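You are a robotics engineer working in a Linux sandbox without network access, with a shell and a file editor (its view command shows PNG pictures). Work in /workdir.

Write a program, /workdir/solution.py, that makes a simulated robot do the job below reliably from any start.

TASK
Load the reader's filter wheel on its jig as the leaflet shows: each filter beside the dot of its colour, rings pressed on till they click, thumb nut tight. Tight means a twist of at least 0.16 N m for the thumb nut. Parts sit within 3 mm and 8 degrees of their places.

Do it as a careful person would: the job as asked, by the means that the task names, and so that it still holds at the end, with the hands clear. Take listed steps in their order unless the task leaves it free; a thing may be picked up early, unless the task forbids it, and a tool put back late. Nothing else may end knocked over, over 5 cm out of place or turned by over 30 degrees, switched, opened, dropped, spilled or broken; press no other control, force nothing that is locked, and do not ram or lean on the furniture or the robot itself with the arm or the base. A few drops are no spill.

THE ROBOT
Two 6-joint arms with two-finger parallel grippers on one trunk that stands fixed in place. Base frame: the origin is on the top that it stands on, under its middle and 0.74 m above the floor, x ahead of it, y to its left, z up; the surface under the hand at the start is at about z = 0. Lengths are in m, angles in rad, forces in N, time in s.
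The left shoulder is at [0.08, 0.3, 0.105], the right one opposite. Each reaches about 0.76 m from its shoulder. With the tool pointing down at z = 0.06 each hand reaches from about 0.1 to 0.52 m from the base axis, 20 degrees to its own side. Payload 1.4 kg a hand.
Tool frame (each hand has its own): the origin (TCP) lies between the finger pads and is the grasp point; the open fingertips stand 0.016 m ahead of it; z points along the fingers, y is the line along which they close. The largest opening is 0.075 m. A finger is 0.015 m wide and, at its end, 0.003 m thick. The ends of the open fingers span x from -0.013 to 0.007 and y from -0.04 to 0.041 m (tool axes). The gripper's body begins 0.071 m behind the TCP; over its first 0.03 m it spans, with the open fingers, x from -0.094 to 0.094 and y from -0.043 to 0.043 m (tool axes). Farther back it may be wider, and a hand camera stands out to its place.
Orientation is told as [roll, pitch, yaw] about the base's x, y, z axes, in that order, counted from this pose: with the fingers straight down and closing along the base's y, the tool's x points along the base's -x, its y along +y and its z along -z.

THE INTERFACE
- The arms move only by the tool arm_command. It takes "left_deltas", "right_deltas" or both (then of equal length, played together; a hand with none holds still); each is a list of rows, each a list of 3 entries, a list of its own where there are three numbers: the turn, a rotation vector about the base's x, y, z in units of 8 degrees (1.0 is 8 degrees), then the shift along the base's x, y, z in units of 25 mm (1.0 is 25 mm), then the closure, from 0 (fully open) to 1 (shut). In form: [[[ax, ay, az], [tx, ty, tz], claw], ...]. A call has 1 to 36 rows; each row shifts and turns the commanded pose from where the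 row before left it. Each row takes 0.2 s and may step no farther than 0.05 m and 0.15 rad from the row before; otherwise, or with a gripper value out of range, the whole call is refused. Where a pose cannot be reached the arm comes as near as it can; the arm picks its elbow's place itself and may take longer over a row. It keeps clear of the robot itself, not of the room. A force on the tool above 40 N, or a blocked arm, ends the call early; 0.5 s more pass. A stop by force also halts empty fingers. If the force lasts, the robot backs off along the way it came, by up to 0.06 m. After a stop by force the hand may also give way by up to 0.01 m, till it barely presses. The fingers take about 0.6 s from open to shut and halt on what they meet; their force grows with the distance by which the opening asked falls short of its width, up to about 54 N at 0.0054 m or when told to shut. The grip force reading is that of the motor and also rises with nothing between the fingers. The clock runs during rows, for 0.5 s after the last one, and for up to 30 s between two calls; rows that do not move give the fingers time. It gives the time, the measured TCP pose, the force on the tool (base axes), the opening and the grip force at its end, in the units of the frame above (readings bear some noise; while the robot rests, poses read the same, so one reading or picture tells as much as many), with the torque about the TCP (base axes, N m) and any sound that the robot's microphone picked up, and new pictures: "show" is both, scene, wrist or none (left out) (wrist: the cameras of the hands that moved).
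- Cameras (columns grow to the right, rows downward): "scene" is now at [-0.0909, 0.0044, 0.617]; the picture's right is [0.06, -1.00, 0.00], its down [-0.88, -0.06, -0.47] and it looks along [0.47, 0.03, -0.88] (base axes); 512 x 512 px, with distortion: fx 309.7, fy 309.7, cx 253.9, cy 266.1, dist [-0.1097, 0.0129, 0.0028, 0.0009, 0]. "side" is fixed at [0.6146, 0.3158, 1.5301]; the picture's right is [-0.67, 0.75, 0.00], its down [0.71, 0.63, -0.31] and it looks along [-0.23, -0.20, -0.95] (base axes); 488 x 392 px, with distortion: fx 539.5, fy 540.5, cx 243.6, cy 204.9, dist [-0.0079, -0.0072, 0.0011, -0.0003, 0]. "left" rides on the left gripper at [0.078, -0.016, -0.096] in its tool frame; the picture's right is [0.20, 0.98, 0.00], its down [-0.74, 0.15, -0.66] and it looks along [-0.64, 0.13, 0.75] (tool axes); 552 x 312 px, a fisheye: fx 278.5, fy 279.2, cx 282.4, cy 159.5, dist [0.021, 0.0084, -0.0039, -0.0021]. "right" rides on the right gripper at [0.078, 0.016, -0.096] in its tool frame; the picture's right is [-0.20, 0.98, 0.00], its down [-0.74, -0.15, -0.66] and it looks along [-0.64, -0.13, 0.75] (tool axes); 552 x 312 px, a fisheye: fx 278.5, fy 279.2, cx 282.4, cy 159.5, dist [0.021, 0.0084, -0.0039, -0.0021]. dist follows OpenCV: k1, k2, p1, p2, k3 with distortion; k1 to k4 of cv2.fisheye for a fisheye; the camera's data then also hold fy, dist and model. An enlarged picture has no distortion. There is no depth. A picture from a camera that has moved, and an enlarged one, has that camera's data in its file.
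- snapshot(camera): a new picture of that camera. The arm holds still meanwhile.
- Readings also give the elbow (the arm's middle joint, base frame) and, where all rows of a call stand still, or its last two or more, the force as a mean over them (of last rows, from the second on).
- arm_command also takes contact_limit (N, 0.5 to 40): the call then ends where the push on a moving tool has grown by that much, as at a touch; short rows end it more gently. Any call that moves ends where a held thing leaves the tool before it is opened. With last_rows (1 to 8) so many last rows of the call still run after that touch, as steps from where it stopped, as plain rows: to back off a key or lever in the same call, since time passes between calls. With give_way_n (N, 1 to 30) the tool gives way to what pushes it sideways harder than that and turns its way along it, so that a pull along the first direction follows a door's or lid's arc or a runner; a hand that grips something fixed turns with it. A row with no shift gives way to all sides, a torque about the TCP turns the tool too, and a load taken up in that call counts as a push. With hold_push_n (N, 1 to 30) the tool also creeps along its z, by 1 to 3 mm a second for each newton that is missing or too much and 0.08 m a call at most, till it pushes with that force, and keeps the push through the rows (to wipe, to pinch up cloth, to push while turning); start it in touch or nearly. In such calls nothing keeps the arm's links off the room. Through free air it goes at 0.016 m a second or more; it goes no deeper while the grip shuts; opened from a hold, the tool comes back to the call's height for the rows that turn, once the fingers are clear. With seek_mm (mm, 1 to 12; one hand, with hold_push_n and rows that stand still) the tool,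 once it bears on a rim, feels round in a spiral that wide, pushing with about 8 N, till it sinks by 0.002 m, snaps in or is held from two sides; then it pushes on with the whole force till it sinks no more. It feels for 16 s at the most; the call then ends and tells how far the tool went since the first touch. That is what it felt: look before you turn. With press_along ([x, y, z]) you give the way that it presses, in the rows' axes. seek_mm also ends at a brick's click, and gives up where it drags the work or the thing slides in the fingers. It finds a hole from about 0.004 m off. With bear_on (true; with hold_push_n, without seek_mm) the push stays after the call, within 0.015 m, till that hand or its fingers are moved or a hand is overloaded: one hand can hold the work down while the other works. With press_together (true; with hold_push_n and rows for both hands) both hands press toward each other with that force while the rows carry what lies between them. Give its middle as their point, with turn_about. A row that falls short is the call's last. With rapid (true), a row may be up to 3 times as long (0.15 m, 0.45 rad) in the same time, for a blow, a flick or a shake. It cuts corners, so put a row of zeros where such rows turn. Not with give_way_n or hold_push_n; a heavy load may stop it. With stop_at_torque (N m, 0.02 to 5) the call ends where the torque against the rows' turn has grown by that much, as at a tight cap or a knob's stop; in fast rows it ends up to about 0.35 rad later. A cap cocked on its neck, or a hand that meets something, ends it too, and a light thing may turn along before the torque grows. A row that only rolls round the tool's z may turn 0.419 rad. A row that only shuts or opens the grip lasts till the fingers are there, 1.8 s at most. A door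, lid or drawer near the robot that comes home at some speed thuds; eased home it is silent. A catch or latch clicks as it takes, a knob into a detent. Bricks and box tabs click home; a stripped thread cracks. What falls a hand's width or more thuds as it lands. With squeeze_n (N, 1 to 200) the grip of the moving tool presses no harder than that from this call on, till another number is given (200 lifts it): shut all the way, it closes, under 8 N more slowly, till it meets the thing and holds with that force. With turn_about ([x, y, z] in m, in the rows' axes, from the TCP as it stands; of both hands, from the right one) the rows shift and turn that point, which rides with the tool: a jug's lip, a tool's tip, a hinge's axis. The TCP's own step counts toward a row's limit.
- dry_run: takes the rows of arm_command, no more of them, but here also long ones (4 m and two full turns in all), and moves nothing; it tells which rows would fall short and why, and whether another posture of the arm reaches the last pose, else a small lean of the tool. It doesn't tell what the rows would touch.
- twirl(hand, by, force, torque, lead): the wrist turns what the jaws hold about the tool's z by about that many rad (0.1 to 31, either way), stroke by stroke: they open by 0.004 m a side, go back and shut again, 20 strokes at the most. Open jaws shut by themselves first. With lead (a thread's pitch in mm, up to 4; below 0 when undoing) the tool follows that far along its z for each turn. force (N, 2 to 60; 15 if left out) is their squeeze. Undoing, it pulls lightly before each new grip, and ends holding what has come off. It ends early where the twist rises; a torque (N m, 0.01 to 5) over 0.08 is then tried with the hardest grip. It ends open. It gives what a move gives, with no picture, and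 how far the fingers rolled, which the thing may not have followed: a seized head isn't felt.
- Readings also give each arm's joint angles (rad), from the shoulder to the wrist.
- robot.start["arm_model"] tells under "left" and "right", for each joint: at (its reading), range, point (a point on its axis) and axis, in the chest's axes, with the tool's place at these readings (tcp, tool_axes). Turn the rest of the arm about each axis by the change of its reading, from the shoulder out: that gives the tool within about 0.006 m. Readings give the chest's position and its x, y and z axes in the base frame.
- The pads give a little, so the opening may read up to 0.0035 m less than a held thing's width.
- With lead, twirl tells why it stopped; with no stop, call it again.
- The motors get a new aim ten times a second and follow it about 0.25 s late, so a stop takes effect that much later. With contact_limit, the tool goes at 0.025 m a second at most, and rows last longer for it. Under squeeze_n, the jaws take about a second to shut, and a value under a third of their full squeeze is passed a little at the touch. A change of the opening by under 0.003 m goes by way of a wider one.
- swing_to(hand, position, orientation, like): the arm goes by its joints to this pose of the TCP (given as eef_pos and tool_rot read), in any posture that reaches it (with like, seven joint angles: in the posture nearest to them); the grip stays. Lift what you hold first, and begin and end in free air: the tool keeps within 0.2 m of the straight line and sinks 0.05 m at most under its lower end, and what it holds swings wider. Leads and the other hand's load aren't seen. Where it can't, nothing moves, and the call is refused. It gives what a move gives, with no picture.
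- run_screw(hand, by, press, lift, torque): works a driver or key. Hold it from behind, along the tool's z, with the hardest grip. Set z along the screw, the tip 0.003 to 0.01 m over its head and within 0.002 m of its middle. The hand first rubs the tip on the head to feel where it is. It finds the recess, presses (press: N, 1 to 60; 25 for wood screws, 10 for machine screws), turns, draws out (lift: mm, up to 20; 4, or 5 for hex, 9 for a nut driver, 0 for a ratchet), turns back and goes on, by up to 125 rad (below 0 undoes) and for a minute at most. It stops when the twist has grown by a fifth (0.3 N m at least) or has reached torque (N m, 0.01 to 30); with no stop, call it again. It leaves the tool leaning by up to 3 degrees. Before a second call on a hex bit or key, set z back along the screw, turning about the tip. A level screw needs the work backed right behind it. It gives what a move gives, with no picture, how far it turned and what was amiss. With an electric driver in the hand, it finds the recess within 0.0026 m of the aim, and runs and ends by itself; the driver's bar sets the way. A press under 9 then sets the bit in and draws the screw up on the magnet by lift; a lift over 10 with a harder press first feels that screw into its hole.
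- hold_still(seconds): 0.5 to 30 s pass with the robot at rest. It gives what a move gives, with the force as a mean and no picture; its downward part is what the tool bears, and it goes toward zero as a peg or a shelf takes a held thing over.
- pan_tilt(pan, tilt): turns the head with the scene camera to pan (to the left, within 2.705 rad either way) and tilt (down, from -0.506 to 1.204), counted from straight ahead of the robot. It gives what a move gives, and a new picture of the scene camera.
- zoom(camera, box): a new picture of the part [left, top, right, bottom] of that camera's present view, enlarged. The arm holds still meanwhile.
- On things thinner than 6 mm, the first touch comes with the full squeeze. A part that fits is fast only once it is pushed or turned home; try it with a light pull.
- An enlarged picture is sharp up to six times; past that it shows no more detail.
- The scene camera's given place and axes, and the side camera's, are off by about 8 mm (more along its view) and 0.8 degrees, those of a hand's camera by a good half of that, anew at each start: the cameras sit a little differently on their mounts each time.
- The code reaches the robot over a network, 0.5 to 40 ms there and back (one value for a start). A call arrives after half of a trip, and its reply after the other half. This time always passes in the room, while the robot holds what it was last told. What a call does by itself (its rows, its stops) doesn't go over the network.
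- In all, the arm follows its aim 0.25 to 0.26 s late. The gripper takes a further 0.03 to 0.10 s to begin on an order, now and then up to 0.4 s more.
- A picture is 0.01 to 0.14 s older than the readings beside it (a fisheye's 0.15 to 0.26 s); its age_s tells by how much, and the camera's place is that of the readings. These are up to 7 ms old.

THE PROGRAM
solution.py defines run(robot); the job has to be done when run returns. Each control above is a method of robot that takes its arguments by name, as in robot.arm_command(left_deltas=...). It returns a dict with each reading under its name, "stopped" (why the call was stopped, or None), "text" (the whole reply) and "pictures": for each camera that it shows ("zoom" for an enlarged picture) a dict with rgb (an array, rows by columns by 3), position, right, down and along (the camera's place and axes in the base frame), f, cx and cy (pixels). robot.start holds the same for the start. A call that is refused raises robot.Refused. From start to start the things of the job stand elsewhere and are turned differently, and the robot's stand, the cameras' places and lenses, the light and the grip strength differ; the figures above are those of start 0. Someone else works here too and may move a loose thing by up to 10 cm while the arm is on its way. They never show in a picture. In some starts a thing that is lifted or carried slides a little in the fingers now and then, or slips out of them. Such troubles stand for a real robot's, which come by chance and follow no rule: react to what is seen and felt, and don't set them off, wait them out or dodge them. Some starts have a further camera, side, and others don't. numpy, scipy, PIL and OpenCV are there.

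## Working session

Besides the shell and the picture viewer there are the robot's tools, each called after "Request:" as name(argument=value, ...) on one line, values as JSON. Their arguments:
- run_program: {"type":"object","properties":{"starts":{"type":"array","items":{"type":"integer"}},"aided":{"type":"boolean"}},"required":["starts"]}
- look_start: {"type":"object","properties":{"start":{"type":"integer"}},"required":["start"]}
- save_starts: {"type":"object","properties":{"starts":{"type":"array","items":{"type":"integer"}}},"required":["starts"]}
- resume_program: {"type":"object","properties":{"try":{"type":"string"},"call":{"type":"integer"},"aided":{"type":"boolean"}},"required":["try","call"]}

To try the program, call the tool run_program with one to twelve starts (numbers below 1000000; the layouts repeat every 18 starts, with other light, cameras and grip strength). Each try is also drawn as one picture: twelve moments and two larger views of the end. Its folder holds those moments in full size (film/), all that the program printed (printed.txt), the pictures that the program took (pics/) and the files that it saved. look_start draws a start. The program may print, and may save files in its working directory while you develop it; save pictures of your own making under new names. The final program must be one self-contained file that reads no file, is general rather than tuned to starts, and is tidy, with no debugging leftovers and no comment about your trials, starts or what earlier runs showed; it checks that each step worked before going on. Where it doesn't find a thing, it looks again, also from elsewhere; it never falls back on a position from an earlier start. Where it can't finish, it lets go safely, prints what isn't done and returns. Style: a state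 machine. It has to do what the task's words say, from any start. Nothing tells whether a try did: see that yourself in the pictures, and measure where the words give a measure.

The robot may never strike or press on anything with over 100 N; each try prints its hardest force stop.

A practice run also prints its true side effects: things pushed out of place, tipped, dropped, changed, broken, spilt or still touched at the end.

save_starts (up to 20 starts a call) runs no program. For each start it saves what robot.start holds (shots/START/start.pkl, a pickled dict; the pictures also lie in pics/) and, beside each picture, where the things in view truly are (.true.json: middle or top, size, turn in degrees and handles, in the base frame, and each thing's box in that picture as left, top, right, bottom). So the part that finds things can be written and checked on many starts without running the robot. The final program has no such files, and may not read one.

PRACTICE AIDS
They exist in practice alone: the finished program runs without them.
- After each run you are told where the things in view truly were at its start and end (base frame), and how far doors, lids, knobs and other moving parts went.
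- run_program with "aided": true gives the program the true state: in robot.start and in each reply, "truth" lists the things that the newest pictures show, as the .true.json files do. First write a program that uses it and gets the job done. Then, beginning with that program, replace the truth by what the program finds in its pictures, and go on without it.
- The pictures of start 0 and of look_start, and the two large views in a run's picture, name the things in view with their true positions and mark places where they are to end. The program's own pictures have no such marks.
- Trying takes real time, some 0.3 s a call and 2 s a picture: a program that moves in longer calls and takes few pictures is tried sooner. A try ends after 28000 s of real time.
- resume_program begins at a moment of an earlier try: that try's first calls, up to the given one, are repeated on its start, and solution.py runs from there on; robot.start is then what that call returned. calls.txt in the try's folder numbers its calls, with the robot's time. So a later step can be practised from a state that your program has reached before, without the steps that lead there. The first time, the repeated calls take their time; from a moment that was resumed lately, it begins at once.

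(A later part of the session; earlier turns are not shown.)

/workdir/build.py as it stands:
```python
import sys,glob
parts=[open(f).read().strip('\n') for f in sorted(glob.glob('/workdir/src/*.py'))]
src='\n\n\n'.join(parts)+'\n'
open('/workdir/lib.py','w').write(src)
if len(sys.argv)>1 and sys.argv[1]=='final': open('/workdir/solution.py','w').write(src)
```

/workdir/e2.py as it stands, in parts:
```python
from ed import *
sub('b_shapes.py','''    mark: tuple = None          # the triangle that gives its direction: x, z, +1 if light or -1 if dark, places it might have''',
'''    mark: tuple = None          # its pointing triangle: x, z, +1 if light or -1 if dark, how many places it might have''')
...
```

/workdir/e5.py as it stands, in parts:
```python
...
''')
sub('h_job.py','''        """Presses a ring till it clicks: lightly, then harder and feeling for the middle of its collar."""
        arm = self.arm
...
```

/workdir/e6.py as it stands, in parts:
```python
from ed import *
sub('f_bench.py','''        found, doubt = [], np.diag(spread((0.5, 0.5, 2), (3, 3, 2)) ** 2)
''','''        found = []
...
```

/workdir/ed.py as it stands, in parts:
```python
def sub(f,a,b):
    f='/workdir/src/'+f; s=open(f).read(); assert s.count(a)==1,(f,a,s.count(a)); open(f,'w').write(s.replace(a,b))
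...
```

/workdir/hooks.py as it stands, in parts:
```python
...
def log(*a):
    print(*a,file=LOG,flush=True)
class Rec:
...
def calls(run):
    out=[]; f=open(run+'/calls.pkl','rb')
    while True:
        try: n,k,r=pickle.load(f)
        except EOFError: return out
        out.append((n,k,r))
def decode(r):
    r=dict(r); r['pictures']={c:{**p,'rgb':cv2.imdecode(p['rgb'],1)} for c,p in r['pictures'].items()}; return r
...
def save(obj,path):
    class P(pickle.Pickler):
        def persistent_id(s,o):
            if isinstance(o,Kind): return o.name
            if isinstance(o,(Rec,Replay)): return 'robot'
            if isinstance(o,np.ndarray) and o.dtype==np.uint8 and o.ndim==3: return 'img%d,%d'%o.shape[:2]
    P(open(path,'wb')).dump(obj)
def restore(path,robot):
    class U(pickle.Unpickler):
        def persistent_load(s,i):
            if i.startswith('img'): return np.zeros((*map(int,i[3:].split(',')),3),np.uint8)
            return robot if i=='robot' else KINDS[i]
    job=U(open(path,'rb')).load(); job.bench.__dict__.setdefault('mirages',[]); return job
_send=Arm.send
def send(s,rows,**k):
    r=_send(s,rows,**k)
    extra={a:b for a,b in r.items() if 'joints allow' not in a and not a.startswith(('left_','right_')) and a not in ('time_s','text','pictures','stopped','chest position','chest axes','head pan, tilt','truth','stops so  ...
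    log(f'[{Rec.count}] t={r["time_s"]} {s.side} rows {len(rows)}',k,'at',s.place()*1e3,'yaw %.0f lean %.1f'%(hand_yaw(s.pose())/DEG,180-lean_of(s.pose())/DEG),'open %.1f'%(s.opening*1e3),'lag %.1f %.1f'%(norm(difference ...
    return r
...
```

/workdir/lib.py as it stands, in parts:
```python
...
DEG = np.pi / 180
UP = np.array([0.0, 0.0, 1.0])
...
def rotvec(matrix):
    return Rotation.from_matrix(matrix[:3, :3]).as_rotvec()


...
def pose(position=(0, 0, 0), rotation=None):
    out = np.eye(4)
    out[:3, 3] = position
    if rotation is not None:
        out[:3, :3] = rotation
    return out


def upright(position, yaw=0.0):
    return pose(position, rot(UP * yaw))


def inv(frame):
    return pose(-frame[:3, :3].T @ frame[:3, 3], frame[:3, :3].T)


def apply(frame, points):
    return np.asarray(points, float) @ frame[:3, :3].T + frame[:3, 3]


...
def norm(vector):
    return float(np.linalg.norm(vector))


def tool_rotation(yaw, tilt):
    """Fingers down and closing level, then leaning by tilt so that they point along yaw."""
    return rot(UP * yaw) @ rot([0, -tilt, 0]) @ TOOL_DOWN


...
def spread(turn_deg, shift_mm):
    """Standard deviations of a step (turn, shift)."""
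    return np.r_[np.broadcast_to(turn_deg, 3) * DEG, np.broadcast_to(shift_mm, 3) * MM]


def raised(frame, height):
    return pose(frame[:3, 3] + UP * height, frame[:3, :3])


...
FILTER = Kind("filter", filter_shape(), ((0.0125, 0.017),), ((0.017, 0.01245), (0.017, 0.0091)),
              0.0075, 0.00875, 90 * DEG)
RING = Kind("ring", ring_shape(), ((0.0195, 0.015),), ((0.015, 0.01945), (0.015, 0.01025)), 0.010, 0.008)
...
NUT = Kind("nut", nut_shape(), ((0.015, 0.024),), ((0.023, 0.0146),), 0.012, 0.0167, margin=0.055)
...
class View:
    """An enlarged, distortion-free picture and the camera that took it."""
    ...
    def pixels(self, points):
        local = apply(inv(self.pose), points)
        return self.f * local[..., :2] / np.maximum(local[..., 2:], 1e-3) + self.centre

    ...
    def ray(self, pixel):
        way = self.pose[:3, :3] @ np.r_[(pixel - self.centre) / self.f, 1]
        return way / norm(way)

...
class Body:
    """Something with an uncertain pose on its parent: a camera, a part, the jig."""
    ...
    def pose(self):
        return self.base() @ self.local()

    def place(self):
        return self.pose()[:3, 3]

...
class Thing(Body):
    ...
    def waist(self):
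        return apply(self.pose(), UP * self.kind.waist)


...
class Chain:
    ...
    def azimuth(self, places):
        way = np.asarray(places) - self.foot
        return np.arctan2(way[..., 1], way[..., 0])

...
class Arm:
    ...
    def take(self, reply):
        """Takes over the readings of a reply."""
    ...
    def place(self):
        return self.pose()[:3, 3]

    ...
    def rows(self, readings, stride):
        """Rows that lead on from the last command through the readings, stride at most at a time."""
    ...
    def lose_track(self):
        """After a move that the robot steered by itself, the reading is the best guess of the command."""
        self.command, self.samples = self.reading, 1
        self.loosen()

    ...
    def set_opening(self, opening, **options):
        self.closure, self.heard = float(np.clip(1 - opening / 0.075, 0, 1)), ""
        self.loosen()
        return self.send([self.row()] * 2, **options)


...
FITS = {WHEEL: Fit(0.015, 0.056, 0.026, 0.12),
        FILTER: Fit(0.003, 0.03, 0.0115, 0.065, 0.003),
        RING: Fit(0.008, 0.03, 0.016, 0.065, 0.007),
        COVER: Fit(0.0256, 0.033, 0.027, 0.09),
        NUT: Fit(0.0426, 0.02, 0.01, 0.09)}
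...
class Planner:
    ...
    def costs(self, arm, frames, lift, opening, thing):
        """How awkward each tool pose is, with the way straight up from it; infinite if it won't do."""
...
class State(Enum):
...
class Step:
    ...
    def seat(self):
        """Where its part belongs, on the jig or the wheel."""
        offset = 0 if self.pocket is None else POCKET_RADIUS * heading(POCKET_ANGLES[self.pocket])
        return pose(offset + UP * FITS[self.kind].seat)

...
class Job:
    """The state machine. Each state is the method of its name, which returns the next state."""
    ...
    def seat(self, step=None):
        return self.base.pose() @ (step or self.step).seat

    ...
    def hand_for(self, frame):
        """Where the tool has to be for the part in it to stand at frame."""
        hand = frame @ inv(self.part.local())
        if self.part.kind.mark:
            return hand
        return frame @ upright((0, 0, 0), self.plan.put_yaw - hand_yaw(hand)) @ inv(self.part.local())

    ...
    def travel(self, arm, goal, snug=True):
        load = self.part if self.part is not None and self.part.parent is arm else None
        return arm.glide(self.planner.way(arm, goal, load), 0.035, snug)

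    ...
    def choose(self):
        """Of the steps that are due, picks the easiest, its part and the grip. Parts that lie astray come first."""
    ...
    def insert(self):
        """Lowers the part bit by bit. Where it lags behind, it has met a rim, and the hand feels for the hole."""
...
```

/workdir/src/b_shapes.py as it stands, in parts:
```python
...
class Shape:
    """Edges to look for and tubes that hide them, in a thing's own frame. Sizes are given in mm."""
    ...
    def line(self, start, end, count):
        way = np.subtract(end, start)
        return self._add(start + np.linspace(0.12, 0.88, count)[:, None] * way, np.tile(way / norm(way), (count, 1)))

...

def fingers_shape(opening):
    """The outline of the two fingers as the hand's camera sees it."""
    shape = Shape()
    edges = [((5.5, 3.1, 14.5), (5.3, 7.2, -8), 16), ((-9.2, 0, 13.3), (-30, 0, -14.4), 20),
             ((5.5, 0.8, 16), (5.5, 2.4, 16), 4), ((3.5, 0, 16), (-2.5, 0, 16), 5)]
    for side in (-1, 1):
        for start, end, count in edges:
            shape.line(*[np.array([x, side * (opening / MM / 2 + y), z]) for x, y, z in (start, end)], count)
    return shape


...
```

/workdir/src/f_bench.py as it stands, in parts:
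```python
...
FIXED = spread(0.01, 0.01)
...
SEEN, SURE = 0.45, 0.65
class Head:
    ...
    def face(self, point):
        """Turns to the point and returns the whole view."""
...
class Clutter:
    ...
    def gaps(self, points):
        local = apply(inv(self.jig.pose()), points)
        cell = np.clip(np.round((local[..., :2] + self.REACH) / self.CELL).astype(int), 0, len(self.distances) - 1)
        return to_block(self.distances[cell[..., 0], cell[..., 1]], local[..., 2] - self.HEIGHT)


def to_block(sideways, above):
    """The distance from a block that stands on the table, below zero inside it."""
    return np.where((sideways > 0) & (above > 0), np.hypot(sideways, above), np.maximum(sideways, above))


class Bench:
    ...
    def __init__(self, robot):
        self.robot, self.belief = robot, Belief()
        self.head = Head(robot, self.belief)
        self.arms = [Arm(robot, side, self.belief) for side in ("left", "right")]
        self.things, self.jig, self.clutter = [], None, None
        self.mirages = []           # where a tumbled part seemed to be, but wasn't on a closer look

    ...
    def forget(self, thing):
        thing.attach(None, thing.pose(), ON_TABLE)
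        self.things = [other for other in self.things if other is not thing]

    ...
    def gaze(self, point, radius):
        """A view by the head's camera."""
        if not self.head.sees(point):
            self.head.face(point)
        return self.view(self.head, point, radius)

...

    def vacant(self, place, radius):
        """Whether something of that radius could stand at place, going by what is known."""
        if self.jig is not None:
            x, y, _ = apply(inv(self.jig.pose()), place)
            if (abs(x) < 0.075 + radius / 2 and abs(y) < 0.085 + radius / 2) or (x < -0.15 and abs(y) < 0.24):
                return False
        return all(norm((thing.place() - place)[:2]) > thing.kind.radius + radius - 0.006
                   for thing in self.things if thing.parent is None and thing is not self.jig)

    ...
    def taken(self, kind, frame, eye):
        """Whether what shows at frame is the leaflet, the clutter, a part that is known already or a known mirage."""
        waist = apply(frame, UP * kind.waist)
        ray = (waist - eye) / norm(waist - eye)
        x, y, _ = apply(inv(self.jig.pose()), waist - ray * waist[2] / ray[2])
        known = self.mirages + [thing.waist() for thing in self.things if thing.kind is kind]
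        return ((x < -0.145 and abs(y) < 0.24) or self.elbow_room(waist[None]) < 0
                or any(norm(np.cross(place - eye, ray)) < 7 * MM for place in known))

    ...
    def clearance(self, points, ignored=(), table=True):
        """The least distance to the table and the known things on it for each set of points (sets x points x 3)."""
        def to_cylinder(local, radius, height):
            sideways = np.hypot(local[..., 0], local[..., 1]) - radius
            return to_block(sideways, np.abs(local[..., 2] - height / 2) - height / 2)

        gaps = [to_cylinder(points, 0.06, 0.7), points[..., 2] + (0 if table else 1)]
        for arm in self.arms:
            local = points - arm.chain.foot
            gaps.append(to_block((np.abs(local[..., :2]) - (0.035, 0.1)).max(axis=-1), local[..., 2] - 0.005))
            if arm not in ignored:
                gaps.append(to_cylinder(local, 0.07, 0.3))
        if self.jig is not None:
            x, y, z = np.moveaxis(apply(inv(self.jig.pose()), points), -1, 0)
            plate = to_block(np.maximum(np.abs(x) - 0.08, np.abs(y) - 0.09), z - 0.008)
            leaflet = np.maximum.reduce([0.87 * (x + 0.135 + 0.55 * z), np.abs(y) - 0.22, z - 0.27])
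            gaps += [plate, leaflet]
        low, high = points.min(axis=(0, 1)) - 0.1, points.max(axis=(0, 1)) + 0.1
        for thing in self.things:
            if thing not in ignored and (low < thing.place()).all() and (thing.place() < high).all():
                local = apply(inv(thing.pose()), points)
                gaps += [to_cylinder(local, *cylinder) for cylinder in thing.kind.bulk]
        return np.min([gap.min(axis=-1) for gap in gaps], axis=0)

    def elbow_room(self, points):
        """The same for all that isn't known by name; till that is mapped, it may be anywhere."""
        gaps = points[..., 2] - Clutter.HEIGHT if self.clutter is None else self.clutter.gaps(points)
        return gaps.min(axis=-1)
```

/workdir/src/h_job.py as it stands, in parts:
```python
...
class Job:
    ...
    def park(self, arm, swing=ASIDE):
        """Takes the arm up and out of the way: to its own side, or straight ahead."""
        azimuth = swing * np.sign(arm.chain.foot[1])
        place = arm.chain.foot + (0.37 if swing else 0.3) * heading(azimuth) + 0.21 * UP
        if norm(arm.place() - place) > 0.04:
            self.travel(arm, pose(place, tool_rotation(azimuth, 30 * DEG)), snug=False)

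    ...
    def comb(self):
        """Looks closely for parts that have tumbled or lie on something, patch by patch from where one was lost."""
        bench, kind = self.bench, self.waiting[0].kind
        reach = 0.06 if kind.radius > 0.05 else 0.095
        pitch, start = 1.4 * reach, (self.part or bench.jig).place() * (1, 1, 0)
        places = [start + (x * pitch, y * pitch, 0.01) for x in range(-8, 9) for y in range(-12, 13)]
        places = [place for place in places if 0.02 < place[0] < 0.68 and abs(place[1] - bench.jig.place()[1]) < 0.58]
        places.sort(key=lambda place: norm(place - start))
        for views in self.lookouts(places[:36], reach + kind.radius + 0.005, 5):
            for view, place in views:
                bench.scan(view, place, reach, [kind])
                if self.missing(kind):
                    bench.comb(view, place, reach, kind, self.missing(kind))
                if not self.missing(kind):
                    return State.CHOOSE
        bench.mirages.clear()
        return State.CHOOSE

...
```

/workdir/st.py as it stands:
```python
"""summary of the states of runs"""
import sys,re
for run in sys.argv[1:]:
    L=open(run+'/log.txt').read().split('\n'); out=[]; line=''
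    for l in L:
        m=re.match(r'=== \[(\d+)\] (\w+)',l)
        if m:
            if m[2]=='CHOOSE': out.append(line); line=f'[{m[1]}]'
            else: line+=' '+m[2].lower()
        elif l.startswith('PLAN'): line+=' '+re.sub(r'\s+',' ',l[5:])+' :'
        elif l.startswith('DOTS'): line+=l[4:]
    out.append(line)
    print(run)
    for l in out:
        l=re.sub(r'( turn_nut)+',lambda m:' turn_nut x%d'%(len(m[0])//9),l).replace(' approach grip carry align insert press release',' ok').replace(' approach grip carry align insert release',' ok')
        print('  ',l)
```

```bash
cd /workdir && cat > lf.py <<'E'
from hooks import *
import hooks; hooks.QUIET=True
run='runs/050_start51'; c=calls(run)
job=restore(run+'/job.pkl',None); b=job.bench
print([ (i,n) for i,(n,k,r) in enumerate(c[:30]) if n!='arm_command'])
print(b.jig.pose())
ims=[]
for i,(n,k,r) in enumerate(c[:30]):
    if n=='pan_tilt':
        lens=decode(r)['pictures']['scene']; M=np.array([[lens["f"],0,lens["cx"]],[0,lens["f"],lens["cy"]],[0,0,1]])
        im=cv2.undistort(lens['rgb'],M,np.array(lens['dist'])); cv2.imwrite(f'tmp/p{i}.png',cv2.resize(im[:,:,::-1],None,fx=2.5,fy=2.5,interpolation=cv2.INTER_CUBIC)); print(i,k)
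E
python3 lf.py
```

```text
[(0, 'start'), (1, 'pan_tilt'), (2, 'pan_tilt'), (3, 'pan_tilt'), (4, 'zoom'), (6, 'zoom'), (8, 'pan_tilt'), (9, 'pan_tilt'), (10, 'pan_tilt'), (11, 'zoom'), (12, 'zoom'), (13, 'zoom'), (14, 'zoom'), (15, 'pan_tilt'), (16, 'zoom'), (17, 'zoom'), (18, 'pan_tilt'), (19, 'zoom'), (20, 'zoom'), (21, 'zoom'), (22, 'zoom'), (23, 'zoom'), (24, 'pan_tilt'), (25, 'zoom'), (26, 'zoom'), (29, 'zoom')]
[[-1.    0.    0.    0.39]
 [-0.   -1.   -0.   -0.08]
 [ 0.   -0.    1.   -0.  ]
 [ 0.    0.    0.    1.  ]]
1 {'pan': -0.9182097824397742, 'tilt': 0.8388437452617138}
2 {'pan': 0.9663165399247051, 'tilt': 0.7904873773451283}
3 {'pan': -0.1996934235979396, 'tilt': 1.0503474311402772}
8 {'pan': -0.908404273576237, 'tilt': 0.8421020525055309}
9 {'pan': 0.9662976458313546, 'tilt': 0.7907457596599039}
10 {'pan': -0.1996934235979396, 'tilt': 1.0502800439931463}
15 {'pan': 0.4430582927360211, 'tilt': 0.8223441285326912}
18 {'pan': -0.24672015897078625, 'tilt': 0.9153098882174416}
24 {'pan': 0.38025919147027687, 'tilt': 0.8181679374982256}
```

View /workdir/tmp/p10.png

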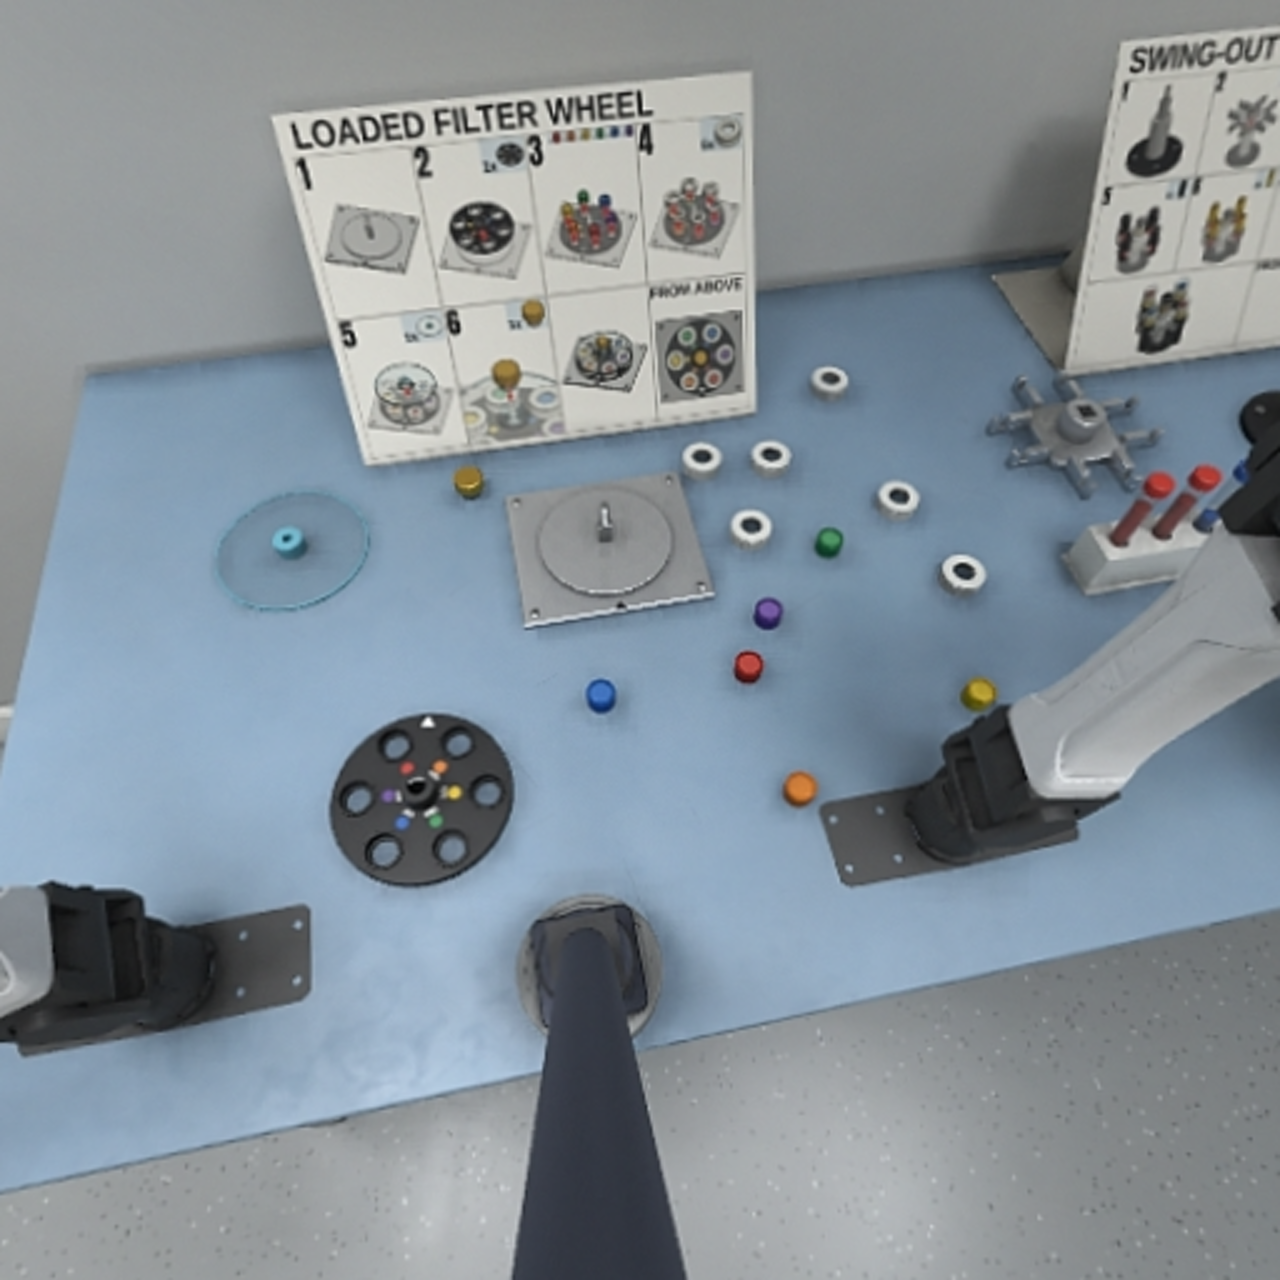

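```bash
cd /workdir && cat > lf.py <<'E'
from hooks import *
import hooks; hooks.QUIET=True
from scipy.optimize import least_squares
run='runs/050_start51'; c=calls(run)
job=restore(run+'/job.pkl',None); b=job.bench
lens=decode(c[10][2])['pictures']['scene']; b.head.lens=lens
v=View(lens,b.head.camera); eye=v.pose[:3,3]
px=(np.array([(273,115),(751,70),(756,412),(366,465)])+.5)/2.5-.5
for p,z in zip(px,(.265,.265,.002,.002)):
    r=v.ray(p); q=eye+r*(z-eye[2])/r[2]; print(apply(inv(b.jig.pose()),q)*1e3)
print(b.jig.place()*1e3)
def corners(x):
    return apply(b.jig.pose()@upright((x[0],x[1],0),x[2]),[(-x[3],-x[5],x[4]),(-x[3],x[5],x[4]),(0,x[5],.002),(0,-x[5],.002)])
s=least_squares(lambda x:(v.pixels(corners(x))-px).ravel(),[-.15,0,0,.13,.265,.21]); print(s.x*1e3,s.fun)
E
python3 lf.py
```

```text
[-306.01 -224.99  265.31]
[-303.51  195.88  265.51]
[-153.3   195.04    2.42]
[-157.02 -227.65    2.21]
[389.5  -81.41  -0.23]
[-155.5   -15.87   -8.34  152.95  263.75  211.42] [-0.15 -0.14 -0.08  0.19  0.11 -0.02  0.16 -0.03]
```

```bash
cd /workdir && python3 st.py runs/04[5-8]_start* runs/037* 2>/dev/null | grep -E "^runs|nut" | grep -B1 -A3 -E "nut.*(recover|set_down)" | cut -c1-250; cat ed.py
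```

```text
def sub(f,a,b):
    f='/workdir/src/'+f; s=open(f).read(); assert s.count(a)==1,(f,a,s.count(a)); open(f,'w').write(s.replace(a,b))
def between(f,a,b,new):
    f='/workdir/src/'+f; s=open(f).read(); i=s.index(a); j=s.index(b,i) if b else len(s); open(f,'w').write(s[:i]+new+s[j:])
```

```bash
cd /workdir && for r in runs/0[2-5]*_start*; do [ -f $r/log.txt ] && python3 st.py $r 2>/dev/null | grep -E "(nut|cover|wheel) <-.*(recover|set_down|lean)" | sed "s|^|$r|" | cut -c1-220; done | tail -50; cat sl2.py
```

```text
runs/026_start0   [322] cover <- cover [477.3 353.08 0.06] left cost 0.76 tilt 12 pick 10 put -40 cpu 1.2 : approach grip recover set_down
runs/030_start17   [46] wheel <- wheel [164.38 109.9 0.08] right cost 0.73 tilt 8 pick 80 put 30 cpu 1.5 : approach grip carry align set_down
runs/030_start4   [26] wheel <- wheel [207.49 226.19 0.07] right cost 1.16 tilt 24 pick 60 put 60 cpu 1.4 : approach grip recover search
runs/032_start4   [319] nut <- nut [490.02 49.85 -0.02] left cost 1.00 tilt 8 pick 0 put -10 cpu 1.4 : approach grip recover search
runs/032_start6   [317] nut <- nut [427.75 170.31 -0.01] left cost 1.43 tilt 24 pick -20 put 20 cpu 1.0 : approach grip carry recover search
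runs/045_start18   [287] cover <- cover [476.49 347.42 0.04] left cost 0.78 tilt 12 pick 10 put -40 cpu 1.3 : approach grip carry recover search
runs/045_start28   [46] wheel <- wheel [172.52 -2.82 0.07] right cost 1.07 tilt 0 pick 60 put 140 cpu 1.8 : ok recover search comb
runs/045_start28   [122] wheel <- wheel [ 331.72 -127.27 18.92] right lean 0 cost 0.68 tilt 4 pick 30 put 30 cpu 1.7 : ok
runs/047_start21   [324] cover <- cover [395.69 408.49 0.11] left cost 0.85 tilt 16 pick 20 put -40 cpu 1.4 : approach grip recover search
runs/047_start26   [276] cover <- cover [525.65 210.73 0.04] left cost 1.19 tilt 24 pick -10 put -50 cpu 1.0 : approach grip carry recover search
runs/047_start33   [23] wheel <- wheel [153.47 104.03 0.1 ] right cost 1.38 tilt 12 pick 150 put -20 cpu 2.0 : ok recover search comb
runs/047_start33   [93] wheel <- wheel [376.5 -85.08 19.66] right lean 1 cost 0.73 tilt 8 pick 30 put 30 cpu 1.6 : ok
runs/047_start34   [31] wheel <- wheel [204.1 173.62 0.01] left cost 1.07 tilt 16 pick -80 put -50 cpu 1.6 : approach grip carry recover search comb
runs/047_start34   [83] wheel <- wheel [334.33 87.06 15.33] left lean 7 cost 0.96 tilt 16 pick -40 put -20 cpu 1.4 : ok
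runs/047_start36   [26] wheel <- wheel [217.86 224.93 0.1 ] right cost 1.06 tilt 24 pick 70 put 50 cpu 1.4 : approach grip carry recover search
runs/047_start36   [314] cover <- cover [477.25 350.95 0.03] left cost 0.78 tilt 12 pick 10 put -40 cpu 0.9 : approach grip recover search
runs/048_start45   [294] cover <- cover [467.68 328.8 0.01] left cost 0.83 tilt 12 pick 0 put -40 cpu 1.4 : approach recover search
runs/048_start45   [311] cover <- cover [430.94 404.53 0.02] left cost 0.83 tilt 12 pick 20 put -40 cpu 1.1 : approach grip recover search
runs/050_start51   [296] cover <- cover [445.7 219.13 0.12] left cost 0.94 tilt 20 pick -10 put -50 cpu 1.1 : approach grip carry recover search
import re,glob,sys,collections
for d in sorted(glob.glob('runs/0*_start*')):
    try: L=open(d+'/log.txt').read().split('\n')
    except: continue
    kind=None; state=None; shut=None
    for i,l in enumerate(L):
        m=re.match(r'=== \[(\d+)\] (\w+) ?(.*)',l)
        if m:
            state=m.group(2); words=m.group(3).split()
            kind=next((w for w in words if w in('wheel','cover','nut','ring','filter')),None)
        m=re.search(r' open ([\d.]+)',l)
        if m and state in('GRIP','CARRY','ALIGN','INSERT','PRESS','SET_DOWN'):
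            o=float(m.group(1))
            if o<5 and shut and shut>5: print(d[5:],kind,state,'before',shut,re.sub(r'\s+',' ',l)[:80])
        if m: shut=float(m.group(1))
```

```bash
cd /workdir && python3 - <<'E'
from ed import *
sub('b_shapes.py','''def fingers_shape(opening):''','''def leaflet_shape():
    """The outline of the leaflet, which leans back from its foot."""
    shape, corners = Shape(), [(0, 211, 2), (0, -211, 2), (-152, -211, 264), (-152, 211, 264)]
    for index in range(4):
        shape.line(corners[index], corners[index - 1], 40)
    return shape


def fingers_shape(opening):''')
sub('f_bench.py','''        self.mirages = []  ''','''        self.leaflet = pose((-0.135, 0, 0))     # from the jig; till it is measured, as near as it may stand
        self.mirages = []  ''')
sub('f_bench.py','''    def vacant(self, place, radius):
        """Whether something of that radius could stand at place, going by what is known."""
        if self.jig is not None:
            x, y, _ = apply(inv(self.jig.pose()), place)
            if (abs(x) < 0.075 + radius / 2 and abs(y) < 0.085 + radius / 2) or (x < -0.15 and abs(y) < 0.24):
                return False
''','''    def measure_leaflet(self):
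        """Finds just where the leaflet stands, so that a part can be taken from right at its foot."""
        board = Body(self.belief, self.jig, pose((-0.155, 0, 0)), spread((0.1, 0.1, 4), (10, 30, 0.1)))
        match = self.match(board, leaflet_shape(), self.gaze(apply(board.pose(), (-0.08, 0, 0.13)), 0.34), FIXED)
        if match is not None and match.share > SURE and match.count > 100:
            self.leaflet = inv(self.jig.pose()) @ match.pose

    def behind_leaflet(self, place):
        x, y, _ = apply(inv(self.jig.pose() @ self.leaflet), place)
        return x < -0.015 and abs(y) < 0.24

    def vacant(self, place, radius):
        """Whether something of that radius could stand at place, going by what is known."""
        if self.jig is not None:
            x, y, _ = apply(inv(self.jig.pose()), place)
            if (abs(x) < 0.075 + radius / 2 and abs(y) < 0.085 + radius / 2) or self.behind_leaflet(place):
                return False
''')
sub('f_bench.py','''        x, y, _ = apply(inv(self.jig.pose()), waist - ray * waist[2] / ray[2])
        known = self.mirages + [thing.waist() for thing in self.things if thing.kind is kind]
        return ((x < -0.145 and abs(y) < 0.24) or self.elbow_room(waist[None]) < 0
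''','''        known = self.mirages + [thing.waist() for thing in self.things if thing.kind is kind]
        return (self.behind_leaflet(waist - ray * waist[2] / ray[2]) or self.elbow_room(waist[None]) < 0
''')
sub('f_bench.py','''            plate = to_block(np.maximum(np.abs(x) - 0.08, np.abs(y) - 0.09), z - 0.008)
            leaflet = np.maximum.reduce([0.87 * (x + 0.135 + 0.55 * z), np.abs(y) - 0.22, z - 0.27])
            gaps += [plate, leaflet]
''','''            gaps.append(to_block(np.maximum(np.abs(x) - 0.08, np.abs(y) - 0.09), z - 0.008))
            x, y, z = np.moveaxis(apply(inv(self.jig.pose() @ self.leaflet), points), -1, 0)
            gaps.append(np.maximum.reduce([0.87 * (x + 0.55 * z), np.abs(y) - 0.22, z - 0.27]))
''')
sub('h_job.py','''        places.sort(key=lambda place: norm(place - start))
''','''        places.sort(key=lambda place: norm(place - start))
        for arm in bench.arms:
            self.park(arm)
        bench.measure_leaflet()
''')
E
python3 build.py
sed -i "s/job.bench.__dict__.setdefault('mirages',\[\]); return job/job.bench.__dict__.setdefault('mirages',[]); job.bench.__dict__.setdefault('leaflet',pose((-.135,0,0))); return job/" hooks.py
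cat > lf2.py <<'E'
"""the leaflet's fit, on enlarged parts of the panorama"""
from hooks import *
import hooks,glob,sys; hooks.QUIET=True
for run in sorted(glob.glob('runs/04[78]_start*'))+['runs/050_start51']:
    c=calls(run); job=restore(run+'/job.pkl',None); b=job.bench
    i=[i for i,(n,k,r) in enumerate(c[:30]) if n=='pan_tilt'][5 if b.jig.place()[1]<.3 else 4]
    lens=decode(c[i][2])['pictures']['scene']; b.head.lens=lens
    M=np.array([[lens["f"],0,lens["cx"]],[0,lens["f"],lens["cy"]],[0,0,1]]); im=cv2.undistort(lens['rgb'],M,np.array(lens['dist']))
    big={**lens,'rgb':cv2.resize(im,None,fx=2,fy=2,interpolation=cv2.INTER_CUBIC),'f':2*lens['f'],'cx':2*lens['cx']+.5,'cy':2*lens['cy']+.5}
    b.gaze=lambda p,r: View(big,b.head.camera)
    m0=b.match
    def mm(*a):
        m=m0(*a); print(run,m and '%.2f %d'%(m.share,m.count),end=' '); return m
    b.match=mm; b.measure_leaflet(); print(b.leaflet[:3,3]*1e3,rotvec(b.leaflet)/DEG,b.jig.place()*1e3)
E
python3 lf2.py
```

```text
runs/047_start19 0.94 151 [-128.5     9.03    0.63] [-0.11  0.22 -0.26] [388.71  20.82  -0.27]
runs/047_start20 0.77 123 [-142.8   -28.76   -1.07] [ 0.13 -0.15 -3.78] [383.51  18.76  -0.07]
runs/047_start21 0.97 155 [-149.34   -0.83    0.9 ] [-0.12  0.28  1.14] [387.73  19.06  -0.29]
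runs/047_start26 1.00 160 [-150.02    1.29    0.42] [0.25 0.17 0.35] [ 386.   -129.62   -0.16]
runs/047_start27 1.00 160 [-142.1    -1.09    1.47] [-0.15  0.4   0.15] [387.91  18.87  -0.3 ]
runs/047_start30 0.96 153 [-142.71   27.1     0.63] [-0.13  0.17 -0.47] [387.64  19.71  -0.37]
runs/047_start31 1.00 160 [-142.07   -1.48    1.25] [ 0.23  0.46 -0.38] [386.21 -80.11  -0.28]
runs/047_start32 0.99 159 [-146.09   11.      1.41] [-0.05  0.39  2.23] [389.64  18.3   -0.37]
runs/047_start33 0.96 153 [-152.57  -17.56    1.14] [ 0.2   0.46 -0.23] [385.32 -80.72  -0.42]
runs/047_start34 1.00 160 [-142.52   -0.35    0.77] [-0.13  0.29  0.3 ] [388.14  19.7   -0.22]
runs/047_start35 0.97 156 [-143.49   15.85    1.22] [ 0.18  0.43 -3.33] [ 338.75 -130.63   -0.41]
runs/047_start36 1.00 160 [-142.04   -0.98    1.06] [-0.09  0.35  0.32] [388.3   19.29  -0.3 ]
runs/048_start37 0.75 120 [-133.93   15.04   -2.07] [ 0.09 -0.45  0.02] [387.32  22.7    0.03]
runs/048_start38 0.99 158 [-141.76  -29.3     0.62] [-0.32  0.17 -3.01] [389.2   19.81  -0.21]
runs/048_start39 1.00 160 [-149.97    0.04    0.5 ] [-0.03  0.18  1.46] [389.49  19.48  -0.13]
runs/048_start41 1.00 160 [-144.23  -10.88    1.22] [-0.16  0.36  1.18] [388.79  18.4   -0.38]
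runs/048_start42 1.00 160 [-143.67   20.6     1.46] [-0.03  0.36  2.67] [388.95  19.3   -0.35]
runs/048_start43 0.99 158 [-137.18   -4.49    1.47] [-0.26  0.36 -0.24] [389.93  18.86  -0.53]
runs/048_start44 0.92 147 [-150.01    0.76    1.26] [0.2  0.39 0.17] [ 385.86 -130.69   -0.17]
runs/048_start45 1.00 160 [-141.53   -0.85    0.87] [-0.13  0.31  0.  ] [389.5   18.54  -0.28]
runs/048_start46 0.99 159 [-143.18  -41.99    0.91] [ 0.19  0.4  -3.97] [ 338.11 -132.39   -0.  ]
runs/048_start47 1.00 160 [-141.39   -4.55    1.3 ] [-0.41  0.2   0.71] [340.06 470.33  -0.12]
runs/048_start48 0.90 144 [-142.89   26.18    1.19] [-0.18  0.29 -0.9 ] [389.53  18.29  -0.27]
runs/048_start49 0.96 154 [-141.73   -1.49    1.54] [ 0.13  0.52 -0.25] [386.19 -79.98  -0.39]
runs/050_start51 1.00 160 [-153.55  -17.62    0.83] [ 0.14  0.3  -0.84] [389.5  -81.41  -0.23]
```

```bash
cd /workdir && python3 - <<'E'
from ed import *
sub('b_shapes.py','[(0, 211, 2), (0, -211, 2), (-152, -211, 264), (-152, 211, 264)]','[(0, 211, 3), (0, -211, 3), (-151, -211, 265), (-151, 211, 265)]')
sub('f_bench.py','pose((-0.155, 0, 0)), spread((0.1, 0.1, 4), (10, 30, 0.1))','pose((-0.143, 0, 0)), spread((0.1, 0.1, 3), (10, 25, 0.1))')
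sub('f_bench.py','# from the jig; till it is measured, as near as it may stand','# its foot, from the jig; taken to be near till it is measured')
E
python3 build.py; python3 lf2.py | cut -c1-75
cat > solution.py <<'E'
import sys
sys.path.insert(0,'/workdir')
from hooks import *
def run(robot):
    log("RESUMED",393); robot=Rec(robot); robot.n=Rec.count=393
    job=restore('/workdir/runs/050_start51/ck343.pkl',robot); b=job.bench
    job.choose(); job.planner.failed.clear()
    for arm in b.arms: arm.take(robot.start); arm.lose_track(); arm.closure=1-arm.opening/.075
    b.forget(job.part); b.head.face(b.jig.place()); job.searches=2
    job.run(State.SEARCH)
E
```

```text
runs/047_start19 1.00 160 [-127.93    9.04    0.36] [-0.1   0.17 -0.35] [38
runs/047_start20 0.82 132 [-142.62  -28.76   -2.02] [ 0.16 -0.32 -3.83] [38
runs/047_start21 0.99 159 [-149.05   -0.94    0.43] [-0.08  0.13  1.04] [38
runs/047_start26 1.00 160 [-149.46    1.54    0.2 ] [0.16 0.06 0.58] [ 386.
runs/047_start27 1.00 160 [-141.61   -1.1     1.17] [-0.14  0.31  0.1 ] [38
runs/047_start30 0.99 159 [-143.09   26.89    0.05] [-0.06  0.1  -0.62] [38
runs/047_start31 1.00 160 [-141.66   -1.38    0.91] [ 0.16  0.34 -0.24] [38
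runs/047_start32 0.99 159 [-145.67   11.01    1.05] [-0.05  0.3   2.19] [38
runs/047_start33 1.00 160 [-151.99  -17.41    0.9 ] [ 0.2   0.33 -0.2 ] [38
runs/047_start34 1.00 160 [-142.03   -0.41    0.48] [-0.1   0.17  0.21] [38
runs/047_start35 0.99 159 [-142.91   16.05    0.99] [ 0.11  0.32 -3.17] [ 3
runs/047_start36 1.00 160 [-141.49   -0.93    0.79] [-0.05  0.21  0.28] [38
runs/048_start37 0.77 123 [-133.59   15.     -2.79] [ 0.09 -0.64 -0.01] [38
runs/048_start38 1.00 160 [-141.45  -29.58    0.26] [-0.21  0.07 -3.28] [38
runs/048_start39 1.00 160 [-149.67   -0.05    0.11] [0.01 0.04 1.37] [389.4
runs/048_start41 1.00 160 [-143.72  -10.95    0.9 ] [-0.14  0.21  1.11] [38
runs/048_start42 1.00 160 [-143.18   20.7     1.13] [-0.04  0.28  2.66] [38
runs/048_start43 0.98 157 [-136.75   -4.64    1.12] [-0.22  0.27 -0.38] [38
runs/048_start44 0.97 156 [-149.22    0.97    1.09] [0.15 0.29 0.33] [ 385.
runs/048_start45 1.00 160 [-141.07   -0.82    0.54] [-0.14  0.19 -0.02] [38
runs/048_start46 1.00 160 [-142.78  -41.6     0.6 ] [ 0.14  0.27 -3.77] [ 3
runs/048_start47 1.00 160 [-140.63   -4.1     1.2 ] [-0.34  0.14  0.54] [34
runs/048_start48 0.97 155 [-142.29   26.63    0.9 ] [-0.18  0.18 -0.8 ] [38
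runs/048_start49 0.98 157 [-141.05   -1.25    1.34] [ 0.13  0.42 -0.18] [38
runs/050_start51 1.00 160 [-153.08  -17.5     0.5 ] [ 0.08  0.17 -0.7 ] [38
```

Request:
resume_program(try="049_start51", call=393)

```text
start 51: the program ran to its end; ended at 1195 s after 141 calls; force stops 0; side effects: none; picture: runs/051_start51/film.png
truly, at the start (base frame, m): filter wheel middle [0.163, 0.111, 0.013], turned 82.0 degrees; purple filter middle [0.276, -0.212, 0.009], turned 178.0 degrees; blue filter middle [0.222, -0.046, 0.009], turned 177.0 degrees; green filter middle [0.344, -0.292, 0.009], turned -49.0 degrees; yellow filter middle [0.16, -0.366, 0.009], turned -79.0 degrees; orange filter middle [0.107, -0.189, 0.009], turned -7.0 degrees; red filter middle [0.225, -0.178, 0.009], turned -50.0 degrees; dust cover middle [0.444, 0.22, 0.009], turned -72.0 degrees; retaining ring middle [0.375, -0.222, 0.008], turned -100.0 degrees; retaining ring middle [0.474, -0.197, 0.008], turned -30.0 degrees; retaining ring middle [0.283, -0.403, 0.008], turned 68.0 degrees; retaining ring middle [0.463, -0.268, 0.008], turned 14.0 degrees; retaining ring middle [0.561, -0.364, 0.008], turned -25.0 degrees; retaining ring middle [0.383, -0.377, 0.008], turned -58.0 degrees; thumb nut middle [0.484, 0.042, 0.012], turned -16.0 degrees; red sample tube middle [0.268, -0.531, 0.065], turned -90.0 degrees
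truly, at the end (base frame, m): filter wheel middle [0.387, -0.08, 0.027], turned -91.0 degrees; purple filter middle [0.387, -0.131, 0.026], turned -172.0 degrees; blue filter middle [0.432, -0.106, 0.026], turned 147.0 degrees; green filter middle [0.432, -0.054, 0.026], turned -21.0 degrees; yellow filter middle [0.387, -0.028, 0.026], turned 40.0 degrees; orange filter middle [0.342, -0.053, 0.026], turned 3.0 degrees; red filter middle [0.342, -0.105, 0.026], turned -80.0 degrees; dust cover middle [0.388, -0.08, 0.049], turned -114.0 degrees; retaining ring middle [0.342, -0.105, 0.03], turned -70.0 degrees; retaining ring middle [0.388, -0.028, 0.03], turned 10.0 degrees; retaining ring middle [0.387, -0.132, 0.03], turned 108.0 degrees; retaining ring middle [0.432, -0.106, 0.03], turned 44.0 degrees; retaining ring middle [0.432, -0.054, 0.03], turned 14.0 degrees; retaining ring middle [0.342, -0.053, 0.03], turned 1.0 degrees; thumb nut middle [0.387, -0.08, 0.069], turned -29.0 degrees; blue sample tube middle [0.268, -0.657, 0.065], turned -90.0 degrees
The filter wheel is loaded.
```

```bash
cd /workdir && python3 build.py final && cp -r src old/src051 && python3 st.py runs/051_start51; grep -E "comb nut.*\(|HALT|FOUND nut" runs/051_start51/log.txt | cut -c1-200
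```

```text
runs/051_start51
   
   [393] nut <- nut [486.27 41.44 -0. ] right cost 1.26 tilt 24 pick 40 put 90 cpu 1.7 : search comb
   [429] nut <- nut [537.99 2. 9.65] right lean 64 cost 1.19 tilt 28 pick 20 put None cpu 13.6 : approach grip set_down
   [445] nut <- nut [ 360.47 -237.9 0. ] right cost 0.98 tilt 12 pick 10 put 80 cpu 1.6 : approach grip carry align start_nut turn_nut x13 finish
  [429] comb nut at [486.27  41.44  10.  ] cpu 9.0 ('nut', array([524.3 ,  -4.2 ,  16.93]), 'lean 64 az -156')
FOUND nut [537.99   2.     9.65] -19.8 lean 64
  HALT slant -35 (array([ 360., -240.,    0.]), 'cost 0.6 yaw -80 tilt -36 pitch 0')
```

```bash
cd /workdir && cat > nutdrop.py <<'E'
import sys
sys.path.insert(0,'/workdir')
from hooks import *
DROPS=4
def run(robot):
    job=Job(Rec(robot)); job.steps=[s for s in job.steps if s.kind not in (FILTER,RING)]
    rng=np.random.default_rng(int(abs(robot.start['left_eef_pos'][2])*1e5)+int(abs(robot.start['right_eef_pos'][0])*1e6)); info={'n':0,'home':None}
    carry,search,grip=Job.carry,Job.search,Job.grip
    def g(s):
        if s.part.kind is NUT and info['home'] is None: info['home']=s.part.place()
        return grip(s)
    def c(s):
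        if s.part.kind is not NUT: return carry(s)
        if info['n']>=DROPS: log('ALL RECOVERED'); print('all recovered'); return State.END
        arm=s.arm; goal=s.hand_for(raised(s.seat(),FITS[NUT].hover))
        if info['n']:
            back=pose(arm.place()+(info['home']+UP*.03-s.part.place()),arm.pose()[:3,:3])
            back=pose(back[:3,3],tool_rotation(arm.chain.azimuth(back[:3,3]),s.plan.tilt))
            if s.planner.costs(arm,back[None],0,.03,s.part)[0]<np.inf: s.travel(arm,back,snug=False)
        way=s.planner.way(arm,goal,s.part); rows=arm.rows(way,.035)
        k=int(rng.uniform(.05,.8)*len(rows)); info['n']+=1
        arm.send(rows[:k]+[[r[0],r[1],1-.04/.075] for r in rows[k:k+4]])
        log('DROP',info['n'],'row',k,'of',len(rows),'nut about',s.part.place()*1e3); print('drop',info['n'],end=' ')
        arm.set_opening(0); s.rounds=0; s.searches=2; s.bench.mirages.clear(); s.planner.failed.clear()
        return State.RECOVER
    Job.carry,Job.grip=c,g
    try: job.run()
    finally: save(job,'job.pkl')
E
cp nutdrop.py solution.py
```

```text
(no output)
```

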